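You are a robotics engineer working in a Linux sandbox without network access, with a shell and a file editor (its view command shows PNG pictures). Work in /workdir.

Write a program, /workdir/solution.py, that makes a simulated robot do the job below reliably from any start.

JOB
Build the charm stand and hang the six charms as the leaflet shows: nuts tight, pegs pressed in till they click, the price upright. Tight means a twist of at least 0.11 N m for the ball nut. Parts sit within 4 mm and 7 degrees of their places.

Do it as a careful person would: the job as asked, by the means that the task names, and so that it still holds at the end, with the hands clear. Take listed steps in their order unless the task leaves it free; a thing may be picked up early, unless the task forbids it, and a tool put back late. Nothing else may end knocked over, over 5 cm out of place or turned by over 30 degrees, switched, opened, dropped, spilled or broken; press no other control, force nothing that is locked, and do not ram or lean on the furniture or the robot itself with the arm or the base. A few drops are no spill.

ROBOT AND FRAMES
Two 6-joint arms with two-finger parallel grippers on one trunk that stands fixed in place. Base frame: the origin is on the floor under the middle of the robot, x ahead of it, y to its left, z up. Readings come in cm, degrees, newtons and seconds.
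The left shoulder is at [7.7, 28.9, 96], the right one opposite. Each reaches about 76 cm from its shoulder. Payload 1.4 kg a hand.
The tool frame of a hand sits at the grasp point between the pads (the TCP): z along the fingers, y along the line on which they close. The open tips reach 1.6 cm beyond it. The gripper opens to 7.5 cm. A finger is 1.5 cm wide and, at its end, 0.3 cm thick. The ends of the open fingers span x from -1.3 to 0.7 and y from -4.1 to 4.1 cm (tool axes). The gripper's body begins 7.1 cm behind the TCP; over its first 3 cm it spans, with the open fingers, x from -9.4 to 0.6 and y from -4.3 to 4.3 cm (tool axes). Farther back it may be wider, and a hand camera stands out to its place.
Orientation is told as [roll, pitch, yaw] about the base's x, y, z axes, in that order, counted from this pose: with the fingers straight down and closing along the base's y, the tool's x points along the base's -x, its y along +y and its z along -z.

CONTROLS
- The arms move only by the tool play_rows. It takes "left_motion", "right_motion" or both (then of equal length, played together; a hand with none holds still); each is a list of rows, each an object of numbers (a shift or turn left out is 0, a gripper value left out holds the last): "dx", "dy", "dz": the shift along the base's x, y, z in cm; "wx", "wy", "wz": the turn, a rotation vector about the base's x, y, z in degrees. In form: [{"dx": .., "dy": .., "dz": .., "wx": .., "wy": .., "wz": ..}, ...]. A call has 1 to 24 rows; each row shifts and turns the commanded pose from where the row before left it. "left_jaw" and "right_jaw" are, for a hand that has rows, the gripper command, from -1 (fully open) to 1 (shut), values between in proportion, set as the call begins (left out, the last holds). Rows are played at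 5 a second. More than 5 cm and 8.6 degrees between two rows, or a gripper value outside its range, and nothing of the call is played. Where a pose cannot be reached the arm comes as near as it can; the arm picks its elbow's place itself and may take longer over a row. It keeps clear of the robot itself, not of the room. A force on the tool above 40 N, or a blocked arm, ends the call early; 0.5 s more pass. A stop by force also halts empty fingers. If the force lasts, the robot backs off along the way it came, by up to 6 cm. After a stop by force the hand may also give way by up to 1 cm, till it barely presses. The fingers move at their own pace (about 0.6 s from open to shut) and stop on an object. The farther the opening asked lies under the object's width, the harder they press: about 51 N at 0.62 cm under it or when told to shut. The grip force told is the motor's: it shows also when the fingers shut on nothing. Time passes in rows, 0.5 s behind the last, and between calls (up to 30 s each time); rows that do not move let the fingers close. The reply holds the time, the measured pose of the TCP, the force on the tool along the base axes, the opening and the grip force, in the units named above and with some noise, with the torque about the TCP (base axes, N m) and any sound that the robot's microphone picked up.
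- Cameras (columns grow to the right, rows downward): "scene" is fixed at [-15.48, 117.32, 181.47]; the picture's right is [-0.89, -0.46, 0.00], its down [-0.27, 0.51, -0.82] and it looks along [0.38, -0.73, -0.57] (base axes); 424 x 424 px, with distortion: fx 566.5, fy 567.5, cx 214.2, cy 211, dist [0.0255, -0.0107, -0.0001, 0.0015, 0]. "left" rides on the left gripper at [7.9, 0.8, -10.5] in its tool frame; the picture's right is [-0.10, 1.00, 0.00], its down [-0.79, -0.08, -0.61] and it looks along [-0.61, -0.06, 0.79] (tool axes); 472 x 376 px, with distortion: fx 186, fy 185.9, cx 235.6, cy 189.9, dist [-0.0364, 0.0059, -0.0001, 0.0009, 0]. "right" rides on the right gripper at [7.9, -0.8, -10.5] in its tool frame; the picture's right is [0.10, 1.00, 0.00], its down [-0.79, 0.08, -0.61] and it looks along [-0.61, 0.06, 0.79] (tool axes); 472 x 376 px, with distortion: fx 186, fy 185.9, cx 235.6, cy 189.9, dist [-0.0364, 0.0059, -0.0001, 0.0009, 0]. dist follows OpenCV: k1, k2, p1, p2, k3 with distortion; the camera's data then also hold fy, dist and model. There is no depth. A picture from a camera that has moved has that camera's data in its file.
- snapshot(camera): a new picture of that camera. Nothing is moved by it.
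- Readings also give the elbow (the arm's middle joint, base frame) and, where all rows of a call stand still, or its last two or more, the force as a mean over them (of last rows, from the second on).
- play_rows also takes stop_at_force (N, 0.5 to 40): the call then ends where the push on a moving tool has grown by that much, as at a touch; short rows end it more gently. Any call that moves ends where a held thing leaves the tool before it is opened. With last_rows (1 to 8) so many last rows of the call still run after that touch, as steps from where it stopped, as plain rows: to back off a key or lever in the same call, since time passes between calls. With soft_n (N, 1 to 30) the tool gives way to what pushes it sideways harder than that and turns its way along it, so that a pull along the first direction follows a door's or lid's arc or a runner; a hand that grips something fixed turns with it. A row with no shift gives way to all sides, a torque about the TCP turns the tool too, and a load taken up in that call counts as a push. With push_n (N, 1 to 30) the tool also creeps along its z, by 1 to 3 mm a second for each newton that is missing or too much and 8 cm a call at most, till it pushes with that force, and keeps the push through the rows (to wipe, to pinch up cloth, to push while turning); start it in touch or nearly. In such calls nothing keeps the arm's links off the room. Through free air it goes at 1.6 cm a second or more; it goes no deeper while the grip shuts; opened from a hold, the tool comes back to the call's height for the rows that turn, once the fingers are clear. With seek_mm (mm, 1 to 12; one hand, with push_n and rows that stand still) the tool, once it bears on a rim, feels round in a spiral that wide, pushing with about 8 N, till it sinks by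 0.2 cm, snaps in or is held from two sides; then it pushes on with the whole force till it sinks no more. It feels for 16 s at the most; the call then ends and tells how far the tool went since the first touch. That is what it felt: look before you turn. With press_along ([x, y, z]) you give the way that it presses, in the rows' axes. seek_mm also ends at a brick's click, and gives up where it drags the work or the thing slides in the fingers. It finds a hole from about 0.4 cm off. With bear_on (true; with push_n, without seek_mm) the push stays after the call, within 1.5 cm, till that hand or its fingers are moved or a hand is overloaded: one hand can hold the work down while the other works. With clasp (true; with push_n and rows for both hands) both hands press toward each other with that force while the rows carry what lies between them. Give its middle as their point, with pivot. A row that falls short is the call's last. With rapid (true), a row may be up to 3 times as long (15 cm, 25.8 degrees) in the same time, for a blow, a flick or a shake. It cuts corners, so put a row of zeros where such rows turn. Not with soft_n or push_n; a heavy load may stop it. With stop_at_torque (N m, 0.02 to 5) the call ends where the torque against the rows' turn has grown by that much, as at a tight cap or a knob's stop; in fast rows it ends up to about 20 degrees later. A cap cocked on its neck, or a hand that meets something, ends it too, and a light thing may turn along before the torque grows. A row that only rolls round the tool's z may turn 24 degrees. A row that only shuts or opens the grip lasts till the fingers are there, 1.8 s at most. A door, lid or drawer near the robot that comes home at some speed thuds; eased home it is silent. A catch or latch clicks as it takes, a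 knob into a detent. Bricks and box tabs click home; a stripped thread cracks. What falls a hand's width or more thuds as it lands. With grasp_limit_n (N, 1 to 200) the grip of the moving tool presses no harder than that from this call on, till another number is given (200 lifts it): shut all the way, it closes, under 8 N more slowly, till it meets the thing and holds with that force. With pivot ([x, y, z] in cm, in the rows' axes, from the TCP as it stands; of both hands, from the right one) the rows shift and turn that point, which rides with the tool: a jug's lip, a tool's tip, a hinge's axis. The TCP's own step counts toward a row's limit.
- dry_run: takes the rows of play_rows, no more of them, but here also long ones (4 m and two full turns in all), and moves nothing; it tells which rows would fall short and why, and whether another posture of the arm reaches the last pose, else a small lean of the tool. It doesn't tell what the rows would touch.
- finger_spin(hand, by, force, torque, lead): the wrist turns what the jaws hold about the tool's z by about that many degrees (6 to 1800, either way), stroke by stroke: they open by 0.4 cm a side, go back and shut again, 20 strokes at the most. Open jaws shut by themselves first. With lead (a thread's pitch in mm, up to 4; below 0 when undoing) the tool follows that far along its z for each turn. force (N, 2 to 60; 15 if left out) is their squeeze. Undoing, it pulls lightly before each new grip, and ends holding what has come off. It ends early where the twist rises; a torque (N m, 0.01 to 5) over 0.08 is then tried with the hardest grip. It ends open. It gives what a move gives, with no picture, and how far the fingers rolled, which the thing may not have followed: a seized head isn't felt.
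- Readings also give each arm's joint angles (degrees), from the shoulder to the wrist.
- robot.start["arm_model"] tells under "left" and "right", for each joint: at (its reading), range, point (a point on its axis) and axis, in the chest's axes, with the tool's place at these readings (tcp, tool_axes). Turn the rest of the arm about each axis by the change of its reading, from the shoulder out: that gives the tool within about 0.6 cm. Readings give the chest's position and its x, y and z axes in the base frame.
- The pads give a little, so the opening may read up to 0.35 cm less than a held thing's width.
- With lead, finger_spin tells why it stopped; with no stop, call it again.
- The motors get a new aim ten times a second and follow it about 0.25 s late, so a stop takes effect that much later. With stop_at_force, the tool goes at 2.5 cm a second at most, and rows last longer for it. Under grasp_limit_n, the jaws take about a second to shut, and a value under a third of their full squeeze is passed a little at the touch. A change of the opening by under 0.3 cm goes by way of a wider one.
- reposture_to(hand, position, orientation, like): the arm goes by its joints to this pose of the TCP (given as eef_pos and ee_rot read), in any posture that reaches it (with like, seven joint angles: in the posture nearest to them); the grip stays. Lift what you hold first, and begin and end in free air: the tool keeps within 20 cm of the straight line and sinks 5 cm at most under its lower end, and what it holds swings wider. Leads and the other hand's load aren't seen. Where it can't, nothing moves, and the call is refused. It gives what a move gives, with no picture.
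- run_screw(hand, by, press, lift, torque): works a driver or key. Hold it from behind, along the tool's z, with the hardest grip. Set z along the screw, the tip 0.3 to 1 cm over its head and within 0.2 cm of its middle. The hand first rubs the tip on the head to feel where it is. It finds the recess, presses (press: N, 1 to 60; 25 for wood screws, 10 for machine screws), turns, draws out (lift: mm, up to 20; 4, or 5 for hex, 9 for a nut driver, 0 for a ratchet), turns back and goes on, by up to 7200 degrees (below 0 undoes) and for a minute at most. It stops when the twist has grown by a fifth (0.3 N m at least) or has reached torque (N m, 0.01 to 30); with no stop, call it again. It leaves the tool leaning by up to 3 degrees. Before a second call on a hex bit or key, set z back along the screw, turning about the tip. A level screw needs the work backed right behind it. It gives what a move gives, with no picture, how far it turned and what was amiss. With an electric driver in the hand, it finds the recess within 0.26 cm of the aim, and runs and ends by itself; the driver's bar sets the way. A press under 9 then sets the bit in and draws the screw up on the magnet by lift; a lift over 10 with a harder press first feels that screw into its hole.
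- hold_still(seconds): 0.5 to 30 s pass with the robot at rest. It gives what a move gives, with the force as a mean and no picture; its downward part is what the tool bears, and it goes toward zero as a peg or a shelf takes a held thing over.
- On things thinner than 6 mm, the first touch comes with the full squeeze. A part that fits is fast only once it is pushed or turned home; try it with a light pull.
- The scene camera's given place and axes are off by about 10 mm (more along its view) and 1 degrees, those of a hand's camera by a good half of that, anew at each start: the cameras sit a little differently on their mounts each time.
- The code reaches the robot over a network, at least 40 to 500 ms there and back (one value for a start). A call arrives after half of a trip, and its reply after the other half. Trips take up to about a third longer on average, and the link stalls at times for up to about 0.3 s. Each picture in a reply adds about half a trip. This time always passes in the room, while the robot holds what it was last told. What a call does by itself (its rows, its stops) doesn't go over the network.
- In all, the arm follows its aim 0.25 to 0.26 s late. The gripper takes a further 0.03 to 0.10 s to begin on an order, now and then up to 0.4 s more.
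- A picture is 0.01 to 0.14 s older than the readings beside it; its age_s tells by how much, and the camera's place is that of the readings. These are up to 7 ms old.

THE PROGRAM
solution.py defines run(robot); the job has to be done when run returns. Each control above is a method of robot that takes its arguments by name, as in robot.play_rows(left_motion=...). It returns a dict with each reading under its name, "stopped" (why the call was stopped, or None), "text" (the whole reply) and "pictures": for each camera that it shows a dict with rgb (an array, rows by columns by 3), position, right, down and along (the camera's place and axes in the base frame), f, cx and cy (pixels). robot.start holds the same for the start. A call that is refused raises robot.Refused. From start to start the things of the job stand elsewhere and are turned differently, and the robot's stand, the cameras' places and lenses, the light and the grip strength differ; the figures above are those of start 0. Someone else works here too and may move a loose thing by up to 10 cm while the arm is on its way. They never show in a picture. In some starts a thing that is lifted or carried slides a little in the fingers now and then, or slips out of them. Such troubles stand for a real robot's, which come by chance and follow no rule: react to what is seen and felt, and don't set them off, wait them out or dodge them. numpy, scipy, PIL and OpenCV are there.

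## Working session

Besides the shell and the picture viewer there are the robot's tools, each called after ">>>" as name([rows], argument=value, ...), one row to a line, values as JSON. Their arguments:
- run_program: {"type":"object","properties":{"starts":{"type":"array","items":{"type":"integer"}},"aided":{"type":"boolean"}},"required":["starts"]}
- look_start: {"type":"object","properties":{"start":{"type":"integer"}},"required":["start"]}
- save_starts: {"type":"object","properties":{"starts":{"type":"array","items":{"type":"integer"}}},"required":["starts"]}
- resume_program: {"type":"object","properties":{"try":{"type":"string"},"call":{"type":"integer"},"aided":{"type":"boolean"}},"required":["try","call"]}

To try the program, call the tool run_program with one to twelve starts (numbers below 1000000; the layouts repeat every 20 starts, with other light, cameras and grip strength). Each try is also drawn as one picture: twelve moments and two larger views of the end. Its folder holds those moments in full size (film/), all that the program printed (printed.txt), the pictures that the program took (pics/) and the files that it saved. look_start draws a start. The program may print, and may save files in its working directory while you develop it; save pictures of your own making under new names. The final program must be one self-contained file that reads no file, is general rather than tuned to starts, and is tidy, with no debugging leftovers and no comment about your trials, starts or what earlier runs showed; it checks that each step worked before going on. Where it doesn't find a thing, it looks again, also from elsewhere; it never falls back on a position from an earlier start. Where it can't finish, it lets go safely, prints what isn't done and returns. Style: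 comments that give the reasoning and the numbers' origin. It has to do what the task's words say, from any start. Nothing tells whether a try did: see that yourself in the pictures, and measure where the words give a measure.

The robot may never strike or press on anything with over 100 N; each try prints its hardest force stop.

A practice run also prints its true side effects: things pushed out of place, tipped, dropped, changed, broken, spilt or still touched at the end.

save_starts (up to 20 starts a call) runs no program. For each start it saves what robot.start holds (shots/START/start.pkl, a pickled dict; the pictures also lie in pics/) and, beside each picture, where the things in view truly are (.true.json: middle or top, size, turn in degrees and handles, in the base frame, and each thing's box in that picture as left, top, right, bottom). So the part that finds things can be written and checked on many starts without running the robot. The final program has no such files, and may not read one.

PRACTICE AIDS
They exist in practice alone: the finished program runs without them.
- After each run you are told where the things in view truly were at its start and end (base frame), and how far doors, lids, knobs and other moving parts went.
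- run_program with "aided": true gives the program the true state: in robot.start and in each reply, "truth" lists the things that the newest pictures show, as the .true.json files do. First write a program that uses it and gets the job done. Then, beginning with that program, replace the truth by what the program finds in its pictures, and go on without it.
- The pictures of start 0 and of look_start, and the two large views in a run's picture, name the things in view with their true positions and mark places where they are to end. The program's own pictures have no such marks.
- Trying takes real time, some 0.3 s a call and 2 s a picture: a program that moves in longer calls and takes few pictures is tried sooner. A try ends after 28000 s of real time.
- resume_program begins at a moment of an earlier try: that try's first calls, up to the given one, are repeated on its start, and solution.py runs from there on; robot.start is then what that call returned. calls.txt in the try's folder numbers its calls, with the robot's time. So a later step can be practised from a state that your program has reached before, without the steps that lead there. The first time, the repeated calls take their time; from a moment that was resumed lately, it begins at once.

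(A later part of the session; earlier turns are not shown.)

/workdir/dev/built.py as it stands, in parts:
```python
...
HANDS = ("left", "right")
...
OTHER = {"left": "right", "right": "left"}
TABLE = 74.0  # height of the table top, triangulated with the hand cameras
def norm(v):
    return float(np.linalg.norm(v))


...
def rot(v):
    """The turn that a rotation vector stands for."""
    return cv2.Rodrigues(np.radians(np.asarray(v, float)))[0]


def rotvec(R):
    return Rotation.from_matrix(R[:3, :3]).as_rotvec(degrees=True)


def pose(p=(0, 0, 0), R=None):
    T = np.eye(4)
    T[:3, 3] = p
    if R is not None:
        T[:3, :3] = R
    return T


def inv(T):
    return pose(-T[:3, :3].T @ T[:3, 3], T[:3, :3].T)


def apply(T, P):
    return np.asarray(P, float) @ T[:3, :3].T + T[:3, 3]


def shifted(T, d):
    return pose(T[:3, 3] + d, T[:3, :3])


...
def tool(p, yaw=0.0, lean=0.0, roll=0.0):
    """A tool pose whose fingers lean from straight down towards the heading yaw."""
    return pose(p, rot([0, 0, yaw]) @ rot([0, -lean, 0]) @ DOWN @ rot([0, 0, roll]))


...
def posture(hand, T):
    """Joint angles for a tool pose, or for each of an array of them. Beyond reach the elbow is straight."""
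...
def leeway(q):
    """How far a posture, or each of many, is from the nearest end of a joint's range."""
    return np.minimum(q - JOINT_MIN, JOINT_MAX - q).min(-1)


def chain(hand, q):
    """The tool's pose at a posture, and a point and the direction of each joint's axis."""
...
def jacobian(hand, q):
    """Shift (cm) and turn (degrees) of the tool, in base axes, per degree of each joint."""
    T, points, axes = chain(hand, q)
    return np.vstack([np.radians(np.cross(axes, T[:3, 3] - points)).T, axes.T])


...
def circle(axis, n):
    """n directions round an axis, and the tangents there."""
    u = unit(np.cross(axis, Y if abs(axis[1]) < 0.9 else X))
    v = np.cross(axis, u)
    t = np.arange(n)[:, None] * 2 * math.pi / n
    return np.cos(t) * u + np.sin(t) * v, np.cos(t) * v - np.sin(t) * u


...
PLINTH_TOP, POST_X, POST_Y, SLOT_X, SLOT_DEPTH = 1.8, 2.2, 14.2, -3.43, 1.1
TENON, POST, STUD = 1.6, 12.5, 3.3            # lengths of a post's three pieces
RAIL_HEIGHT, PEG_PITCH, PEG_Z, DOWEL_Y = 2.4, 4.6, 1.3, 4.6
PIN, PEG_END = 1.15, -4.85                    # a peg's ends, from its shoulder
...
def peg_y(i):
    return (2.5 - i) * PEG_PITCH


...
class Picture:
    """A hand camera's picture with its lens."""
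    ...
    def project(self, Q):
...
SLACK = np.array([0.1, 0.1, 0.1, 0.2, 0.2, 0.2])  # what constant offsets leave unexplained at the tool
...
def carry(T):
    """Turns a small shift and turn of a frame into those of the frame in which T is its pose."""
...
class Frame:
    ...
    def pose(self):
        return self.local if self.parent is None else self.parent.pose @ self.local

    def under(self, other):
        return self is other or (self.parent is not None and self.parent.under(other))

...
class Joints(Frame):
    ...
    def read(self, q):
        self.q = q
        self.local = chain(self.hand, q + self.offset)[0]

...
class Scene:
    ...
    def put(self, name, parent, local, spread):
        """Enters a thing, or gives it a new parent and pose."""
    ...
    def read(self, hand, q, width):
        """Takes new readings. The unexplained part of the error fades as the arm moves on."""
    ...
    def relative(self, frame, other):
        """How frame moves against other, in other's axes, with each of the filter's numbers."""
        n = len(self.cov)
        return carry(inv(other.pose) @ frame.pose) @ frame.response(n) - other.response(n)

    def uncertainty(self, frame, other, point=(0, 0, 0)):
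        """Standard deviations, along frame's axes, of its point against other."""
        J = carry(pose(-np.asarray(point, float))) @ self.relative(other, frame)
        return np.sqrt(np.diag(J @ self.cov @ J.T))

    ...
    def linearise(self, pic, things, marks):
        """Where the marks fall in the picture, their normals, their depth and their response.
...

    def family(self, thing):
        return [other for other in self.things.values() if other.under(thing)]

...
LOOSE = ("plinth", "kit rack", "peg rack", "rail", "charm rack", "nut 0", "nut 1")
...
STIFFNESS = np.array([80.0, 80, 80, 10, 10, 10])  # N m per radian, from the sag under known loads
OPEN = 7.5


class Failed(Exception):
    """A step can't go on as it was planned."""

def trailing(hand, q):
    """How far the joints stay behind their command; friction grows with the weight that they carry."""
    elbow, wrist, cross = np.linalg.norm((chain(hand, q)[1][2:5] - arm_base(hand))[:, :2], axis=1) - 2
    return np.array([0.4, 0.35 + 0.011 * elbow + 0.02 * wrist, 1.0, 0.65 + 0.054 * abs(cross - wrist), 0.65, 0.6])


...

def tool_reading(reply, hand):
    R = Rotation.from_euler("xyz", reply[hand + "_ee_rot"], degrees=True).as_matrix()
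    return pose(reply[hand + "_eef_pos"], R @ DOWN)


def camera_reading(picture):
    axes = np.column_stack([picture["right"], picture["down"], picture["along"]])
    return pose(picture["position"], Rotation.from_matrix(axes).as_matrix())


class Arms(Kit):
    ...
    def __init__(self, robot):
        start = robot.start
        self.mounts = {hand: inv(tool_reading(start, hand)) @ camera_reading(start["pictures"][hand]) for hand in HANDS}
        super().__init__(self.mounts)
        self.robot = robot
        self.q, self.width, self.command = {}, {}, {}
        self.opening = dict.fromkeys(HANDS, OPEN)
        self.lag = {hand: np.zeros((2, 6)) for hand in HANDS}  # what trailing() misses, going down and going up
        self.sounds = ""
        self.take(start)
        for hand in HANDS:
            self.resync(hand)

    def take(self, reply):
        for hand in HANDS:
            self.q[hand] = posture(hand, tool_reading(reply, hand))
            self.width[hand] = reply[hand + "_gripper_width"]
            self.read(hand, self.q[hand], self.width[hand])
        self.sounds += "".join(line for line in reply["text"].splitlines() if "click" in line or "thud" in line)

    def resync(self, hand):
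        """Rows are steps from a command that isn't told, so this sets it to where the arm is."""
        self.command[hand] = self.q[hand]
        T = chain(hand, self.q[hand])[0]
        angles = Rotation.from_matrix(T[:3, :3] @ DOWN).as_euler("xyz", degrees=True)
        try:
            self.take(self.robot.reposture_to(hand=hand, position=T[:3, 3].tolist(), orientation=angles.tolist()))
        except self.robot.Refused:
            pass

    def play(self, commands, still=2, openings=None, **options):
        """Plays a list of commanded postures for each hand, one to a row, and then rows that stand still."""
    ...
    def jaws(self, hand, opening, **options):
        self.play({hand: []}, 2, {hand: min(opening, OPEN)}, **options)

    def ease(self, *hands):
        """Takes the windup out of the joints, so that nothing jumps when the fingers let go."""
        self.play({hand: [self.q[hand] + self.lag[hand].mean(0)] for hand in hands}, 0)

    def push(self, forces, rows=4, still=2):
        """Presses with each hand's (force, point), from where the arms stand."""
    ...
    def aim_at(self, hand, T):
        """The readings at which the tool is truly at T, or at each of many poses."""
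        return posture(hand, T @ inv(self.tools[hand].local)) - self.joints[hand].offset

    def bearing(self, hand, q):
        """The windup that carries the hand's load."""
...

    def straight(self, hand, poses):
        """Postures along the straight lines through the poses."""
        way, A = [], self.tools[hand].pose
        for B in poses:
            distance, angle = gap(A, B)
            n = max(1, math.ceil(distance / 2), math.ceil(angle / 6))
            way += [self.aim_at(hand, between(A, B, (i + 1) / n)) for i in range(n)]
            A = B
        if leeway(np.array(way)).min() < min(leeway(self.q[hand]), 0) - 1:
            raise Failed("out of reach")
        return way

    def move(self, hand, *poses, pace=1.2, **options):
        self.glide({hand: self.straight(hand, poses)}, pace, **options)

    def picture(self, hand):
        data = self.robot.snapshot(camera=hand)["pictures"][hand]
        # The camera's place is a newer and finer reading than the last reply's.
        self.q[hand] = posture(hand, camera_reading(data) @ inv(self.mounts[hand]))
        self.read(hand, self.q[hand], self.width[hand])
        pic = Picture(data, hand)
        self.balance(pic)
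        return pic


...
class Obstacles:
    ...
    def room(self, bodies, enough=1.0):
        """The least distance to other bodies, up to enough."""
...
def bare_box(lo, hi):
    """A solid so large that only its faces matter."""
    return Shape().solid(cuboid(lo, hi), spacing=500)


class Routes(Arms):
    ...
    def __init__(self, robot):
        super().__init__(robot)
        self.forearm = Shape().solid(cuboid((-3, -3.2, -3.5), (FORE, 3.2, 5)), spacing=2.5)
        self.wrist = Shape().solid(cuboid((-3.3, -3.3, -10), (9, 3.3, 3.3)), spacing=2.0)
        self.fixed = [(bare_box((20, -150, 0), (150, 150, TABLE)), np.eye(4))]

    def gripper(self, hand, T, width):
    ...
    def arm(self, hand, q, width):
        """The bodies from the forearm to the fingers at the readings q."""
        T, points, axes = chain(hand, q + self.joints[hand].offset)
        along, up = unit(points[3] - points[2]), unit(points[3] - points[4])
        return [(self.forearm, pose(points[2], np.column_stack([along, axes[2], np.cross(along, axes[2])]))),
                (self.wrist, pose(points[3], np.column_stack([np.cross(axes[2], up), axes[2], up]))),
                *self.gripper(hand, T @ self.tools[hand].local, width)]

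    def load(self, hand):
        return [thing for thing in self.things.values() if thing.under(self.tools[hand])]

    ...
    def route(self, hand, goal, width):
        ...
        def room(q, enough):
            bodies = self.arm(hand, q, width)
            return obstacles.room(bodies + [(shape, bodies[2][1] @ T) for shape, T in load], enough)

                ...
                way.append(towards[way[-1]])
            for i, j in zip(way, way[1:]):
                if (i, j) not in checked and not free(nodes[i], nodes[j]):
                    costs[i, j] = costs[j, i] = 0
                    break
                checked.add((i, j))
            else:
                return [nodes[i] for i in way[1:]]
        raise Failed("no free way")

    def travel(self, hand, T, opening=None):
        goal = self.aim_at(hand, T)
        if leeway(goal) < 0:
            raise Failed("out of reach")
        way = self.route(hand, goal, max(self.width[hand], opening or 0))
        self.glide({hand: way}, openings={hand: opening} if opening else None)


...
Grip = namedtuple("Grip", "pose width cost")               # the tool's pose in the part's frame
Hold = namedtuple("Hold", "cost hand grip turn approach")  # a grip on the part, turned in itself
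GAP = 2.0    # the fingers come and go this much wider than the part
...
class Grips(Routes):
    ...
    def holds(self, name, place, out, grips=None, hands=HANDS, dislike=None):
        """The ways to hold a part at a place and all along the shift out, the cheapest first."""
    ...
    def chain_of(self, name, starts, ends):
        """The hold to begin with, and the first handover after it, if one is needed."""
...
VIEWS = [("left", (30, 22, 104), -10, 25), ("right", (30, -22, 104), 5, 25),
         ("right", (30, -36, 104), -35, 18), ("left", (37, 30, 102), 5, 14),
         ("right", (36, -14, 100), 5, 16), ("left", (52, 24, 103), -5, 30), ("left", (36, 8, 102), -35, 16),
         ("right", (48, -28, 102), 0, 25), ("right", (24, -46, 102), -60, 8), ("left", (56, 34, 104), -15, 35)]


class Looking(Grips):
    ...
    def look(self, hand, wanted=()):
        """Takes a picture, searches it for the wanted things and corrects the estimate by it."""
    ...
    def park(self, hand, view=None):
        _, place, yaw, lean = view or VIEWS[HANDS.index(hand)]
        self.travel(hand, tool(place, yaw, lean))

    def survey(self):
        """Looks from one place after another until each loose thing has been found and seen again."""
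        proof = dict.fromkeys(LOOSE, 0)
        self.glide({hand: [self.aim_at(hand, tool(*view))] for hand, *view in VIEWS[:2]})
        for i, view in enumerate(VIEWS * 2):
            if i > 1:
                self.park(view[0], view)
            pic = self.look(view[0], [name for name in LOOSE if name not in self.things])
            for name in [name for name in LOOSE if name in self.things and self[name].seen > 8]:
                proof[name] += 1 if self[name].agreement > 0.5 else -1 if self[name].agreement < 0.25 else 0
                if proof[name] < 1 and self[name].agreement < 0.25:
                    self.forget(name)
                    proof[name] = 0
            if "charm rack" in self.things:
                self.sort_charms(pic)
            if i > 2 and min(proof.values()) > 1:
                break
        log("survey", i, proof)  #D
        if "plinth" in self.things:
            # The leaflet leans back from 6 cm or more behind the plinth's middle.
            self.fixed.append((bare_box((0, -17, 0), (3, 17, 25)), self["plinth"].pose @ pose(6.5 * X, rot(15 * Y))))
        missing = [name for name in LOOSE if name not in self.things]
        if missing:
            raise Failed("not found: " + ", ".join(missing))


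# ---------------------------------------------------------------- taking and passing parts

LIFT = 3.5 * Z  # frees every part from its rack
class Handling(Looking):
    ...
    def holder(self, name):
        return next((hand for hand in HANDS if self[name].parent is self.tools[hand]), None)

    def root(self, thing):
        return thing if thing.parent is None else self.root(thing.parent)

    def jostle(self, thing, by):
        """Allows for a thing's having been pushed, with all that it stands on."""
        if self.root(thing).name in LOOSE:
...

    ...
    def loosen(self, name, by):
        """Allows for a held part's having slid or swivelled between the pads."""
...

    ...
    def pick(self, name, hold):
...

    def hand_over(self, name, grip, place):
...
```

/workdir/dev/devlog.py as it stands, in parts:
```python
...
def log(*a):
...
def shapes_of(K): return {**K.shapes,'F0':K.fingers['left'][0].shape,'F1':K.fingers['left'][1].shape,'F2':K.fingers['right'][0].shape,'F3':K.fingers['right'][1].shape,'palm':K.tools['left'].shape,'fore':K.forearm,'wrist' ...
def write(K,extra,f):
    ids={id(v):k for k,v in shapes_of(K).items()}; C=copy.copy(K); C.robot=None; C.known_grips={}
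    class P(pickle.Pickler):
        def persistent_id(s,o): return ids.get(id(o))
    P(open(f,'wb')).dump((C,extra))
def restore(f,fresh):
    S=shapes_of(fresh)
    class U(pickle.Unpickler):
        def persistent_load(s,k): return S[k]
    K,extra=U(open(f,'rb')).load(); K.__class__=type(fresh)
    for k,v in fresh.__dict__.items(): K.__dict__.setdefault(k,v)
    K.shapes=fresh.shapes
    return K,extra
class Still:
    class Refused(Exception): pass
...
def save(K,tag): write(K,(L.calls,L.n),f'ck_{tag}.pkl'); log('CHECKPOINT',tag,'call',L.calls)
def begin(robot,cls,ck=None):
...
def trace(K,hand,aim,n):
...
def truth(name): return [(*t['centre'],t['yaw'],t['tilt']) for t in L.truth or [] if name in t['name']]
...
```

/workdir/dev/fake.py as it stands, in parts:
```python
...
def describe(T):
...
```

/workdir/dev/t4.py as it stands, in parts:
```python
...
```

View /workdir/v/a.png

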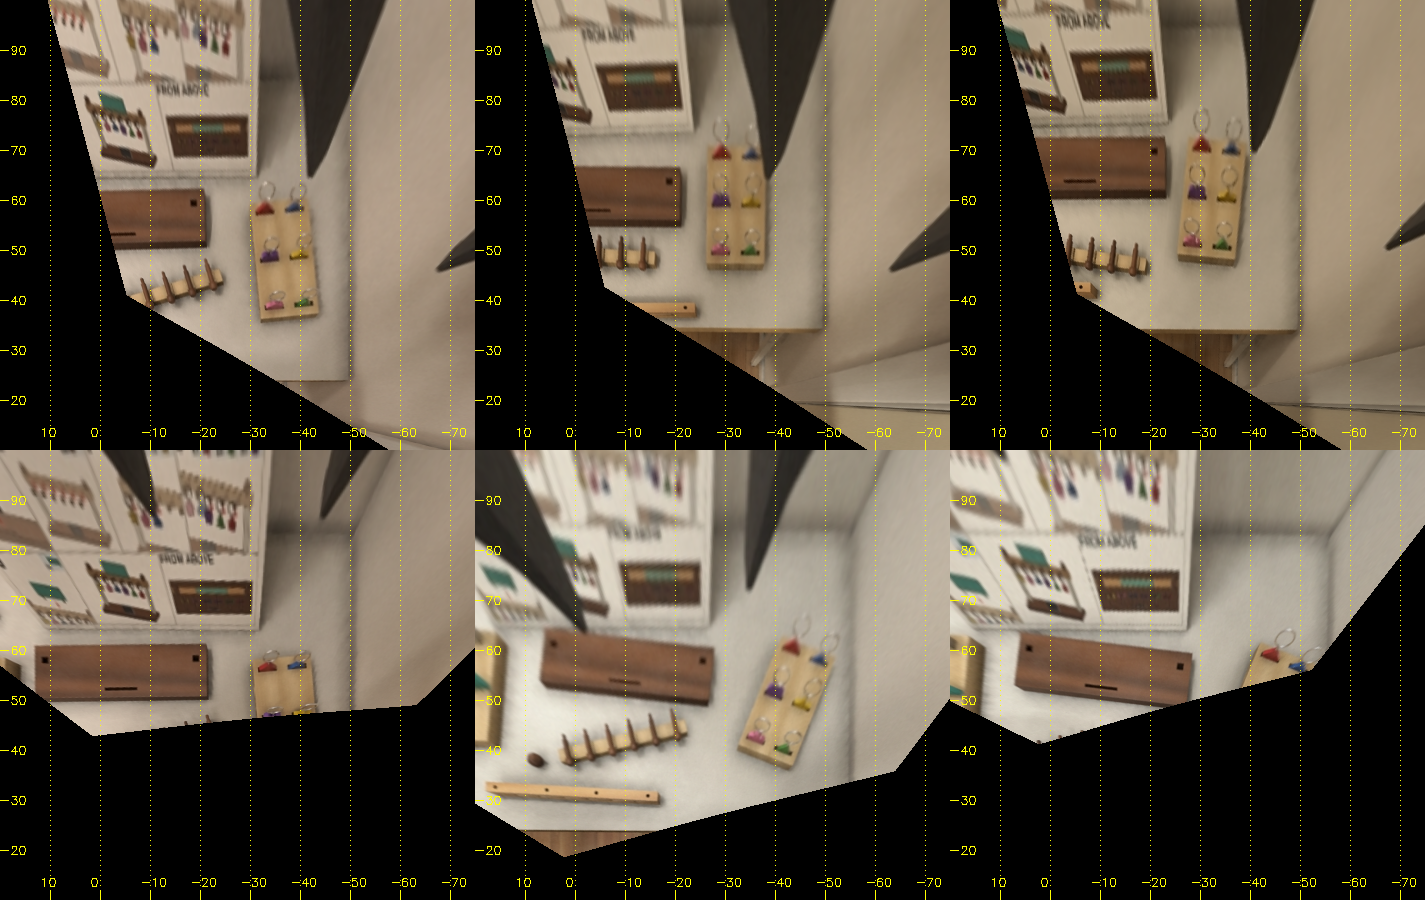

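```bash
cd /workdir
python3 - <<'E'
import re
p='src/50_arms.py'; s=open(p).read()
s=s.replace('''OPEN = 7.5
''','''JERK = np.array([0.07, 0.15, 0.22, 0.3, 0.25, 0.18])  # the scatter of where they stop, as they stick and slip
# A motor runs ahead of its joint by a share of its windup, and by the gears' play where no weight takes that up.
FLEX = np.array([0.04, 0.07, 0.03, 0.035, 0.03, 0.03])
PLAY = np.array([0.22, 0.0, 0.0, 0.0, 0.09, 0.05])
OPEN = 7.5
''')
s=s.replace("np.array([0.4, 0.35 + 0.011 * elbow + 0.02 * wrist, 1.0, 0.65 + 0.054 * abs(cross - wrist), 0.65, 0.6])","np.array([0.55, 0.38 + 0.012 * elbow + 0.021 * wrist, 1.0, 0.65 + 0.054 * abs(cross - wrist), 0.7, 0.65])")
s=s.replace('''        self.q, self.width, self.command = {}, {}, {}
''','''        self.motors, self.q, self.width, self.command = {}, {}, {}, {}
''')
s=s.replace('''    def take(self, reply):
        for hand in HANDS:
            self.q[hand] = posture(hand, tool_reading(reply, hand))
            self.width[hand] = reply[hand + "_gripper_width"]
            self.read(hand, self.q[hand], self.width[hand])
''','''    def note(self, hand, T):
        self.motors[hand] = posture(hand, T)
        wound = self.command.setdefault(hand, self.motors[hand]) - self.motors[hand]
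        self.q[hand] = self.motors[hand] - FLEX * wound - PLAY * np.tanh(wound / 0.27)
        self.read(hand, self.q[hand], self.width[hand])

    def take(self, reply):
        for hand in HANDS:
            self.width[hand] = reply[hand + "_gripper_width"]
            self.note(hand, tool_reading(reply, hand))
''')
s=s.replace('''        self.command[hand] = self.q[hand]
        T = chain(hand, self.q[hand])[0]
''','''        self.command[hand] = self.motors[hand]
        T = chain(hand, self.motors[hand])[0]
''')
s=s.replace('''        self.q[hand] = posture(hand, camera_reading(data) @ inv(self.mounts[hand]))
        self.read(hand, self.q[hand], self.width[hand])
        pic = Picture(data, hand)
''','''        self.note(hand, camera_reading(data) @ inv(self.mounts[hand]))
        pic = self.pictures[hand] = Picture(data, hand)
''')
s=s.replace('''        self.sounds = ""
''','''        self.sounds = ""
        self.pictures = {}
''')
s=s.replace('''    def straight(self, hand, poses):''','''    def inch(self, hand, step, brace=0.0):
        """Turns some joints by a little. The others rest midway in their friction, or that share of it to one side."""
        q, side = self.q[hand], np.sign(step)
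        lag = np.select([side < 0, side > 0], self.lag[hand], self.lag[hand].mean(0))
        edge = q + lag + self.bearing(hand, q) + np.where(side, side, brace) * trailing(hand, q)
        self.play({hand: [edge + side * np.maximum(side * (self.command[hand] - edge), 0) + step]}, 1)
        trace(self, hand, q + step, 0)  #D

    def straight(self, hand, poses):''')
s=s.replace('''def tool_reading(''','''def surest_step(J, error):
    """The joints' step that undoes the error best, given that each joint that moves at all adds its scatter."""
    best = np.inf, None
    for moving in itertools.product((0, 1), repeat=6):
        A = J * moving
        step = np.linalg.solve(A.T @ A + 1e-3 * np.eye(6), -A.T @ error)
        best = min(best, (norm(error + A @ step) ** 2 + norm(A * JERK) ** 2, step), key=lambda pair: pair[0])
    return best[1]


def tool_reading(''')
open(p,'w').write(s)

p='src/65_looking.py'; s=open(p).read()
s=s.replace('''    def survey(self):''','''    def doubt_after(self, hand, T, thing, other, points):
        """How unsure the thing's points would be against other after a look with the tool at T."""
        joints, pic = self.joints[hand], self.pictures[hand]
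        things = [t for t in self.things.values() if t.under(self.root(thing)) or t.under(self.root(other))]
        joints.read(self.aim_at(hand, T))
        marks = self.marks(pic, things)
        cov = self.cov.copy()
        cov[self.tools[hand].rows, self.tools[hand].rows] += np.diag(SLACK ** 2)
        if len(marks):
            _, _, depth, _, J = self.linearise(pic, things, marks)
            owner = marks[:, 12].astype(int)
            weight = 1 / ((0.3 ** 2 + (0.02 * pic.f[0] / depth) ** 2) * (1 + np.bincount(owner)[owner] / 30))
            cov = np.linalg.solve(np.eye(len(cov)) + cov @ (J.T * weight) @ J, cov)
        joints.read(self.q[hand])
        J = np.vstack([(carry(pose(-np.asarray(point))) @ self.relative(other, thing))[:3] for point in points])
        return math.sqrt(np.trace(J @ cov @ J.T) / len(points))

    def watch(self, hand, thing, other, points):
        """Takes a hand to where its camera tells most about the thing's points against other."""
        spots = apply(thing.pose, points)
        poses = []
        for yaw, lean, distance in self.random.uniform([-80, 0, 5], [80, 70, 20], (400, 3)):
            # The spot is to show clear of the fingers: 25 degrees below them.
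            T = tool((0, 0, 0), yaw, lean)
            eye = T @ self.mounts[hand]
            sight = rot(-25 * eye[:3, 0] * np.sign(eye[:3, 0] @ T[:3, 1])) @ eye[:3, 2]
            poses.append(shifted(T, spots.mean(0) - (10 + distance + 0.3 * np.ptp(spots, axis=0).max()) * sight - eye[:3, 3]))
        poses = np.array(poses)
        postures = self.aim_at(hand, poses)
        obstacles = self.obstacles([hand])
        free = (T for T, q in zip(poses, postures) if leeway(q) > 6 and obstacles.room(self.arm(hand, q, OPEN), 4) > 3.5)
        ranked = sorted(itertools.islice(free, 24), key=lambda T: self.doubt_after(hand, T, thing, other, points))
        for T in ranked[:3]:
            try:
                return self.travel(hand, T, OPEN)
            except NoWay:
                pass

    def survey(self):''')
s=s.replace('''        if "plinth" in self.things:
            # The leaflet leans back from 6 cm or more behind the plinth's middle.
            self.fixed.append((bare_box((0, -17, 0), (3, 17, 25)), self["plinth"].pose @ pose(6.5 * X, rot(15 * Y))))
        missing = [name for name in LOOSE if name not in self.things]
        if missing:
            raise Failed("not found: " + ", ".join(missing))
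''','''        missing = [name for name in LOOSE if name not in self.things]
        if missing:
            raise Failed("not found: " + ", ".join(missing))
        # The leaflet leans back from 6 cm or more behind the plinth's middle.
        self.fixed.append((bare_box((0, -17, 0), (3, 17, 25)), self["plinth"].pose @ pose(6.5 * X, rot(15 * Y))))
''')
s=s.replace(''',
         ("right", (48, -28, 102), 0, 25), ("right", (24, -46, 102), -60, 8), ("left", (56, 34, 104), -15, 35)]''',''',
         ("right", (48, -28, 102), 0, 25), ("left", (60, 30, 100), -15, 35)]''')
s=s.replace('("right", (30, -36, 104), -35, 18)','("right", (32, -33, 104), -25, 18)')
open(p,'w').write(s)

p='src/55_routes.py'; s=open(p).read()
s=s.replace('raise Failed("no free way")','raise NoWay("no free way")').replace('raise Failed("out of reach")','raise NoWay("out of reach")')
s=s.replace('''        self.fixed = [(bare_box((20, -150, 0), (150, 150, TABLE)), np.eye(4))]
''','''        self.fixed = [(bare_box((20, -150, 0), (150, 150, TABLE)), np.eye(4)),
                      (bare_box((-50, -150, 0), (150, -51, 200)), np.eye(4))]
''')
open(p,'w').write(s)
p='src/50_arms.py'; s=open(p).read()
s=s.replace('''

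def trailing(''','''

class NoWay(Failed):
    """A move wasn't begun."""


def trailing(''').replace('raise Failed("out of reach")','raise NoWay("out of reach")')
open(p,'w').write(s)

p='src/70_handling.py'; s=open(p).read()
s=s.replace('''    def root(self, thing):
        return thing if thing.parent is None else self.root(thing.parent)

''','')
open(p,'w').write(s)
p='src/40_vision.py'; s=open(p).read()
s=s.replace('''    def family(self, thing):''','''    def root(self, thing):
        return thing if thing.parent is None else self.root(thing.parent)

    def family(self, thing):''')
open(p,'w').write(s)
p='dev/devlog.py'; s=open(p).read()
s=s.replace("C.known_grips={}","C.known_grips={}; C.pictures={h:light(p) for h,p in K.pictures.items()}")
s=s.replace("def write(K,extra,f):","def light(p):\n    p=copy.copy(p); p.maps={}; p.tint=p.rgb=None; return p\ndef write(K,extra,f):")
s=s.replace("    K.shapes=fresh.shapes\n","    K.shapes=fresh.shapes\n    if K.motors is fresh.motors: K.motors=dict(K.q)\n")
open(p,'w').write(s)
E
cat > src/75_fitting.py <<'E'
# ---------------------------------------------------------------- putting parts in

# Where a part goes: on which thing, its pose there, the way out and how deep it goes in.
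# Each of its leading points, the tips, has a mouth: a point on some thing.
Seat = namedtuple("Seat", "base local out depth tips mouths")
HOVER = 0.5


class Fitting(Handling):
    """Brings a part to its seat and feels it in."""

    def goal(self, seat):
        return self[seat.base].pose @ seat.local

    def outward(self, seat):
        return self[seat.base].pose[:3, :3] @ seat.out

    def offsets(self, name, seat):
        """From each mouth to its tip."""
        return apply(self[name].pose, seat.tips) - [apply(self[thing].pose, point) for thing, point in seat.mouths]

    def heights(self, name, seat):
        return self.offsets(name, seat) @ self.outward(seat)

    def tool_for(self, name, seat, height, aside=0):
        """The tool's pose that has the tips that far before their mouths."""
        goal = self.goal(seat)
        mouths = [apply(self[thing].pose, point) for thing, point in seat.mouths]
        shift = np.mean(mouths - apply(goal, seat.tips), axis=0) + height * self.outward(seat) + aside
        return shifted(goal, shift) @ inv(self[name].local)

    def fetch(self, name, seat, lift=0.0):
        """Gets the part into a hand that can fit it, and returns that hold."""
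        goal, out = shifted(self.goal(seat), lift * self.outward(seat)), (seat.depth + 1.5 - lift) * self.outward(seat)
        ends = self.holds(name, goal, out)
        for _ in range(4):
            hand = self.holder(name)
            if hand:
                grip = Grip(inv(self[name].local), self.width[hand], 0)
                fitting = self.holds(name, goal, out, [grip], [hand])
                if fitting:
                    self.relabel(name, inv(fitting[0].turn))
                    return fitting[0]
                starts = [Hold(0, hand, grip, np.eye(4), None)]
            else:
                starts = self.holds(name, self[name].pose, LIFT)
            start, taken, place = self.chain_of(name, starts, ends)
            log("PLAN", name, start.hand, start.grip.pose[:3, 3], start.grip.pose[:3, 2], taken and taken.pose[:3, 3])  #D
            if not hand:
                self.pick(name, start)
            else:
                self.hand_over(name, taken, place)
        raise Failed("no grip for its place")

    def relabel(self, name, turn):
        """Counts a symmetric part as turned in itself."""
        thing, A = self[name], carry(inv(turn))
        thing.local = thing.local @ turn
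        self.cov[thing.rows] = A @ self.cov[thing.rows]
        self.cov[:, thing.rows] = self.cov[:, thing.rows] @ A.T

    def tip_motions(self, name, seat):
        """How each tip moves with each joint."""
        hand = self.holder(name)
        _, points, axes = chain(hand, self.q[hand] + self.joints[hand].offset)
        return [np.radians(np.cross(axes, tip - points)).T for tip in apply(self[name].pose, seat.tips)]

    def line_up(self, name, seat, height, aside, within=0.07):
        """Inches the tips in line with their mouths. From above, that line is the arc of the shoulder alone."""
        hand, out = self.holder(name), self.outward(seat)
        for attempt in range(9):
            rows, errors, across = [], [], 0.0
            for J, offset in zip(self.tip_motions(name, seat), self.offsets(name, seat) - aside):
                way = J[:, 1] if out[2] > 0.7 else out
                landing = np.eye(3) - np.outer(way, out) / (way @ out)
                rows += [landing @ J, 0.3 * out @ J]
                errors += [landing @ offset, 0.3 * (out @ offset - height)]
                across = max(across, norm(landing @ offset))
            heights = self.heights(name, seat)
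            log("    line", across, errors[0], heights)  #D
            if across < within * (1 + attempt / 8) and abs(heights.mean() - height) < 0.3:
                return
            # A degree of tilt counts as much as 0.3 mm.
            rows.append(0.03 * jacobian(hand, self.q[hand] + self.joints[hand].offset)[3:])
            errors.append(0.03 * rotvec(self[name].pose @ inv(self.goal(seat))))
            self.inch(hand, surest_step(np.vstack(rows), np.hstack(errors)))

    def dip(self, name, seat, by):
        """Lowers the part by the shoulder, with the other joints braced against the touch."""
        hand, J = self.holder(name), np.mean(self.tip_motions(name, seat), axis=0)
        self.inch(hand, np.eye(6)[1] * by / -J[2, 1], -0.5 * np.tanh(J[2] / 0.1))

    def glance(self):
        for hand in HANDS:
            self.look(hand)

    def enter(self, name, seat):
        """Lowers the part at its opening, a little elsewhere each time, until it sinks in."""
        hand, out = self.holder(name), self.outward(seat)
        self.travel(hand, self.tool_for(name, seat, 1.8))
        self.look(hand)
        self.watch(OTHER[hand], self[name], self[seat.base], seat.tips)
        self.look(OTHER[hand])
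        self.move(hand, self.tool_for(name, seat, HOVER + 0.1))
        for attempt in range(14):
            aside = 0.09 * math.sqrt(attempt // 2) * circle(out, 13)[0][attempt // 2 * 5 % 13]
            self.glance()
            self.line_up(name, seat, HOVER, aside)
            log("  lined", self.offsets(name, seat).ravel(), self.uncertainty(self[name], self[seat.base], seat.tips[0])[:3], truth(name.split()[0])[:2])  #D
            self.dip(name, seat, self.heights(name, seat).mean() + 0.55)
            log("  dipped", self.offsets(name, seat).ravel())  #D
            self.jostle(self[seat.base], 0.05)
            self.loosen(name, 0.2)
            self.glance()
            log("PECK", attempt, aside, self.offsets(name, seat).ravel(), truth(name.split()[0])[:2])  #D
            if self.heights(name, seat).max() < -0.25:
                return
            self.dip(name, seat, -HOVER)
        raise Failed("it doesn't go in")

    def press_home(self, name, seat, force):
        hand, out = self.holder(name), self.outward(seat)
        offset = self.offsets(name, seat).mean(0)
        self.move(hand, self.tool_for(name, seat, -seat.depth, offset - (offset @ out) * out), pace=0.5, free=False)
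        self.push({hand: (-force * out, apply(self[name].pose, seat.tips).mean(0))})
        log("  pressed", self.offsets(name, seat).ravel(), truth(name.split()[0])[:2])  #D
        self.ease(hand)

    def let_go(self, name, seat, hold):
        hand = hold.hand
        self.jaws(hand, self.width[hand] + GAP)
        self.jostle(self[seat.base], 0.15)
        self.put(name, self[seat.base], seat.local, [0.05, 0.05, 0.1, 0.7, 0.7, 0.7])
        self.move(hand, shifted(self.tools[hand].pose, hold.approach))
        self.look(hand)


def post_seat(side):
    hole = (POST_X, side * POST_Y, PLINTH_TOP)
    return Seat("plinth", pose(hole), Z, TENON, [-TENON * Z], [("plinth", hole)])


def rail_seat(left, right):
    return Seat("plinth", pose((POST_X, 0, PLINTH_TOP + POST)), Z, STUD, [POST_Y * Y, -POST_Y * Y],
                [(post, (POST + STUD) * Z) for post in (left, right)])


def nut_seat(side, post):
    return Seat("rail", pose((0, side * POST_Y, RAIL_HEIGHT)), Z, STUD - RAIL_HEIGHT, [0 * Z], [(post, (POST + STUD) * Z)])


def peg_seat(i):
    hole = (-0.9, peg_y(i), PEG_Z)
    return Seat("rail", pose(hole), -X, PIN, [PIN * X], [("rail", hole)])
E
cat > solution.py <<'E'
import sys; sys.path.insert(0,'/workdir/dev')
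from built import *
@guarded
def run(robot):
    K=begin(robot,Fitting); K.survey(); save(K,'survey')
    for n,seat in(('post 0',post_seat(1)),('post 1',post_seat(-1)),('rail',rail_seat('post 0','post 1'))):
        for h in HANDS: K.park(h)
        hold=K.fetch(n,seat); save(K,'has'+n[-1]); K.enter(n,seat); K.press_home(n,seat,4); K.let_go(n,seat,hold); log(truth('post'),truth('plinth'),truth('rail'))
    for h in HANDS: K.park(h)
    save(K,'frame')
E
python3 dev/build.py; cd dev; cat > /tmp/t.py <<'E'
import sys; sys.path.insert(0,'/workdir/dev')
from t4 import *
K,p,t=load('013_start2',42); K.pictures={'left':p,'right':p}
seat=rail_seat('post 0','post 1'); K.travel=lambda h,T,o: print(T[:3,3],describe(T),K.doubt_after(h,T,K['rail'],K['plinth'],seat.tips),apply(inv(T@K.mounts[h]),K['rail'].pose[:3,3]),p.project(apply(inv(T@K.mounts[h]),K['rail'].pose[:3,3])))
t=time.time(); K.watch('right',K['rail'],K['plinth'],seat.tips); print(time.time()-t)
E
python3 /tmp/t.py
```

```text
[ 52.48 -24.99  91.8 ] y62 l14 r0 0.09505980304035407 [ 0.   14.63 31.38] [235.64 275.91]
0.1841433048248291
```

>>> run_program(starts=[0,2,7], aided=true)

```text
start 0: the program ran to its end; ended at 372 s after 340 calls; force stops 0; side effects: cs rail is still touched; picture: runs/015_start0/film.png
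truly, at the start (base frame, cm): stand plinth middle [65.1, -6.6, 74.9], turned -89.0 degrees; stand post middle [66.0, 23.4, 83.5], turned -89.0 degrees; stand post middle [66.1, 16.4, 83.5], turned -89.0 degrees; peg rail middle [41.6, 6.8, 75.2], turned -91.0 degrees; star charm middle [58.1, -34.5, 77.8], turned -95.0 degrees; flower charm middle [49.7, -28.1, 77.9], turned -95.0 degrees; cloud charm middle [67.1, -35.3, 77.5], turned -95.0 degrees; butterfly charm middle [58.6, -29.0, 77.8], turned -95.0 degrees; tree charm middle [49.2, -33.7, 77.8], turned -95.0 degrees; house charm middle [67.6, -29.8, 77.8], turned -95.0 degrees; header sign middle [57.6, 19.7, 77.9], turned -89.0 degrees; price board middle [49.6, 19.5, 77.7], turned -89.0 degrees; ball nut middle [39.8, 27.7, 75.2], turned 30.0 degrees; ball nut middle [54.6, 29.6, 75.2], turned 90.0 degrees; charm peg middle [49.6, 3.5, 75.8], turned -97.0 degrees; charm peg middle [49.1, -0.5, 75.8], turned -97.0 degrees
truly, at the end (base frame, cm): stand plinth middle [65.3, -6.6, 74.9], turned -88.0 degrees; stand post middle [67.1, 7.7, 82.9], turned -88.0 degrees; stand post middle [68.0, -20.7, 82.9], turned 92.0 degrees; peg rail middle [67.8, -6.8, 92.8], turned -88.0 degrees; star charm middle [58.1, -34.5, 77.8], turned -95.0 degrees; flower charm middle [49.7, -28.1, 77.9], turned -95.0 degrees; cloud charm middle [67.1, -35.3, 77.5], turned -95.0 degrees; butterfly charm middle [58.6, -29.0, 77.8], turned -95.0 degrees; tree charm middle [49.2, -33.7, 77.8], turned -95.0 degrees; house charm middle [67.6, -29.8, 77.8], turned -95.0 degrees; header sign middle [57.5, 19.7, 77.9], turned -89.0 degrees; price board middle [49.5, 19.5, 77.7], turned -89.0 degrees; ball nut middle [39.8, 27.7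, 75.2], turned 30.0 degrees; ball nut middle [54.6, 29.6, 75.2], turned 90.0 degrees; charm peg middle [49.6, 3.5, 75.8], turned -97.0 degrees; charm peg middle [49.1, -0.5, 75.8], turned -97.0 degrees

start 2: the program ran to its end; ended at 270 s after 216 calls; force stops 0; side effects: none; picture: runs/015_start2/film.png
truly, at the start (base frame, cm): stand plinth middle [59.2, -4.7, 74.9], turned -90.0 degrees; stand post middle [66.0, 27.4, 83.5], turned -90.0 degrees; stand post middle [66.0, 20.4, 83.5], turned -90.0 degrees; peg rail middle [37.0, -8.1, 75.2], turned -89.0 degrees; star charm middle [56.8, -34.4, 77.8], turned -90.0 degrees; flower charm middle [47.8, -28.8, 77.9], turned -90.0 degrees; cloud charm middle [65.8, -34.4, 77.5], turned -90.0 degrees; butterfly charm middle [56.8, -28.8, 77.8], turned -90.0 degrees; tree charm middle [47.8, -34.4, 77.8], turned -90.0 degrees; house charm middle [65.8, -28.8, 77.8], turned -90.0 degrees; header sign middle [57.5, 24.0, 77.9], turned -90.0 degrees; price board middle [49.5, 24.0, 77.7], turned -90.0 degrees; ball nut middle [39.2, 21.5, 75.2], turned -31.0 degrees; ball nut middle [39.4, 12.0, 75.2], turned -87.0 degrees; charm peg middle [48.5, 6.8, 75.8], turned -92.0 degrees; charm peg middle [48.3, 2.7, 75.8], turned -92.0 degrees
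truly, at the end (base frame, cm): stand plinth middle [59.4, -4.7, 74.9], turned -90.0 degrees; stand post middle [61.6, 9.5, 82.9], turned -90.0 degrees; stand post middle [61.7, -18.9, 82.9], turned 90.0 degrees; peg rail middle [61.7, -4.7, 89.5], turned -90.0 degrees; star charm middle [56.8, -34.4, 77.8], turned -90.0 degrees; flower charm middle [47.8, -28.8, 77.9], turned -90.0 degrees; cloud charm middle [65.8, -34.4, 77.5], turned -90.0 degrees; butterfly charm middle [56.8, -28.8, 77.8], turned -90.0 degrees; tree charm middle [47.8, -34.4, 77.8], turned -90.0 degrees; house charm middle [65.8, -28.8, 77.8], turned -90.0 degrees; header sign middle [57.5, 23.9, 77.9], turned -90.0 degrees; price board middle [49.5, 24.0, 77.7], turned -90.0 degrees; ball nut middle [39.2, 21.5, 75.2], turned -31.0 degrees; ball nut middle [39.4, 12.0, 75.2], turned -87.0 degrees; charm peg middle [48.5, 6.8, 75.8], turned -92.0 degrees; charm peg middle [48.3, 2.7, 75.8], turned -92.0 degrees

start 7: the program ran to its end; ended at 140 s after 146 calls; force stops 0; side effects: cs post0 is still touched; picture: runs/015_start7/film.png
truly, at the start (base frame, cm): stand plinth middle [59.4, -3.0, 74.9], turned -99.0 degrees; stand post middle [61.7, 28.0, 83.5], turned -82.0 degrees; stand post middle [62.7, 21.1, 83.5], turned -82.0 degrees; peg rail middle [35.7, -9.3, 75.2], turned -83.0 degrees; star charm middle [51.5, -38.6, 77.8], turned -110.0 degrees; flower charm middle [44.9, -30.3, 77.9], turned -110.0 degrees; cloud charm middle [59.9, -41.6, 77.5], turned -110.0 degrees; butterfly charm middle [53.3, -33.3, 77.8], turned -110.0 degrees; tree charm middle [43.0, -35.6, 77.8], turned -110.0 degrees; house charm middle [61.8, -36.3, 77.8], turned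 -110.0 degrees; header sign middle [53.8, 23.4, 77.9], turned -82.0 degrees; price board middle [45.9, 22.2, 77.7], turned -82.0 degrees; ball nut middle [39.2, 22.3, 75.2], turned 5.0 degrees; ball nut middle [36.6, 31.7, 75.2], turned 99.0 degrees; charm peg middle [43.7, 3.9, 75.8], turned -86.0 degrees; charm peg middle [44.0, -0.2, 75.8], turned -86.0 degrees
truly, at the end (base frame, cm): stand plinth middle [59.5, -3.0, 74.9], turned -99.0 degrees; stand post middle [64.0, 10.5, 84.5], turned -98.0 degrees; stand post middle [62.7, 21.1, 83.5], turned -82.0 degrees; peg rail middle [35.7, -9.3, 75.2], turned -83.0 degrees; star charm middle [51.5, -38.6, 77.8], turned -110.0 degrees; flower charm middle [44.9, -30.3, 77.9], turned -110.0 degrees; cloud charm middle [59.9, -41.6, 77.5], turned -110.0 degrees; butterfly charm middle [53.3, -33.3, 77.8], turned -110.0 degrees; tree charm middle [43.0, -35.6, 77.8], turned -110.0 degrees; house charm middle [61.8, -36.3, 77.8], turned -110.0 degrees; header sign middle [53.8, 23.4, 77.9], turned -82.0 degrees; price board middle [45.9, 22.2, 77.7], turned -82.0 degrees; ball nut middle [39.2, 22.3, 75.2], turned 5.0 degrees; ball nut middle [36.6, 31.7, 75.2], turned 99.0 degrees; charm peg middle [43.7, 3.9, 75.8], turned -86.0 degrees; charm peg middle [44.0, -0.2, 75.8], turned -86.0 degrees
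```

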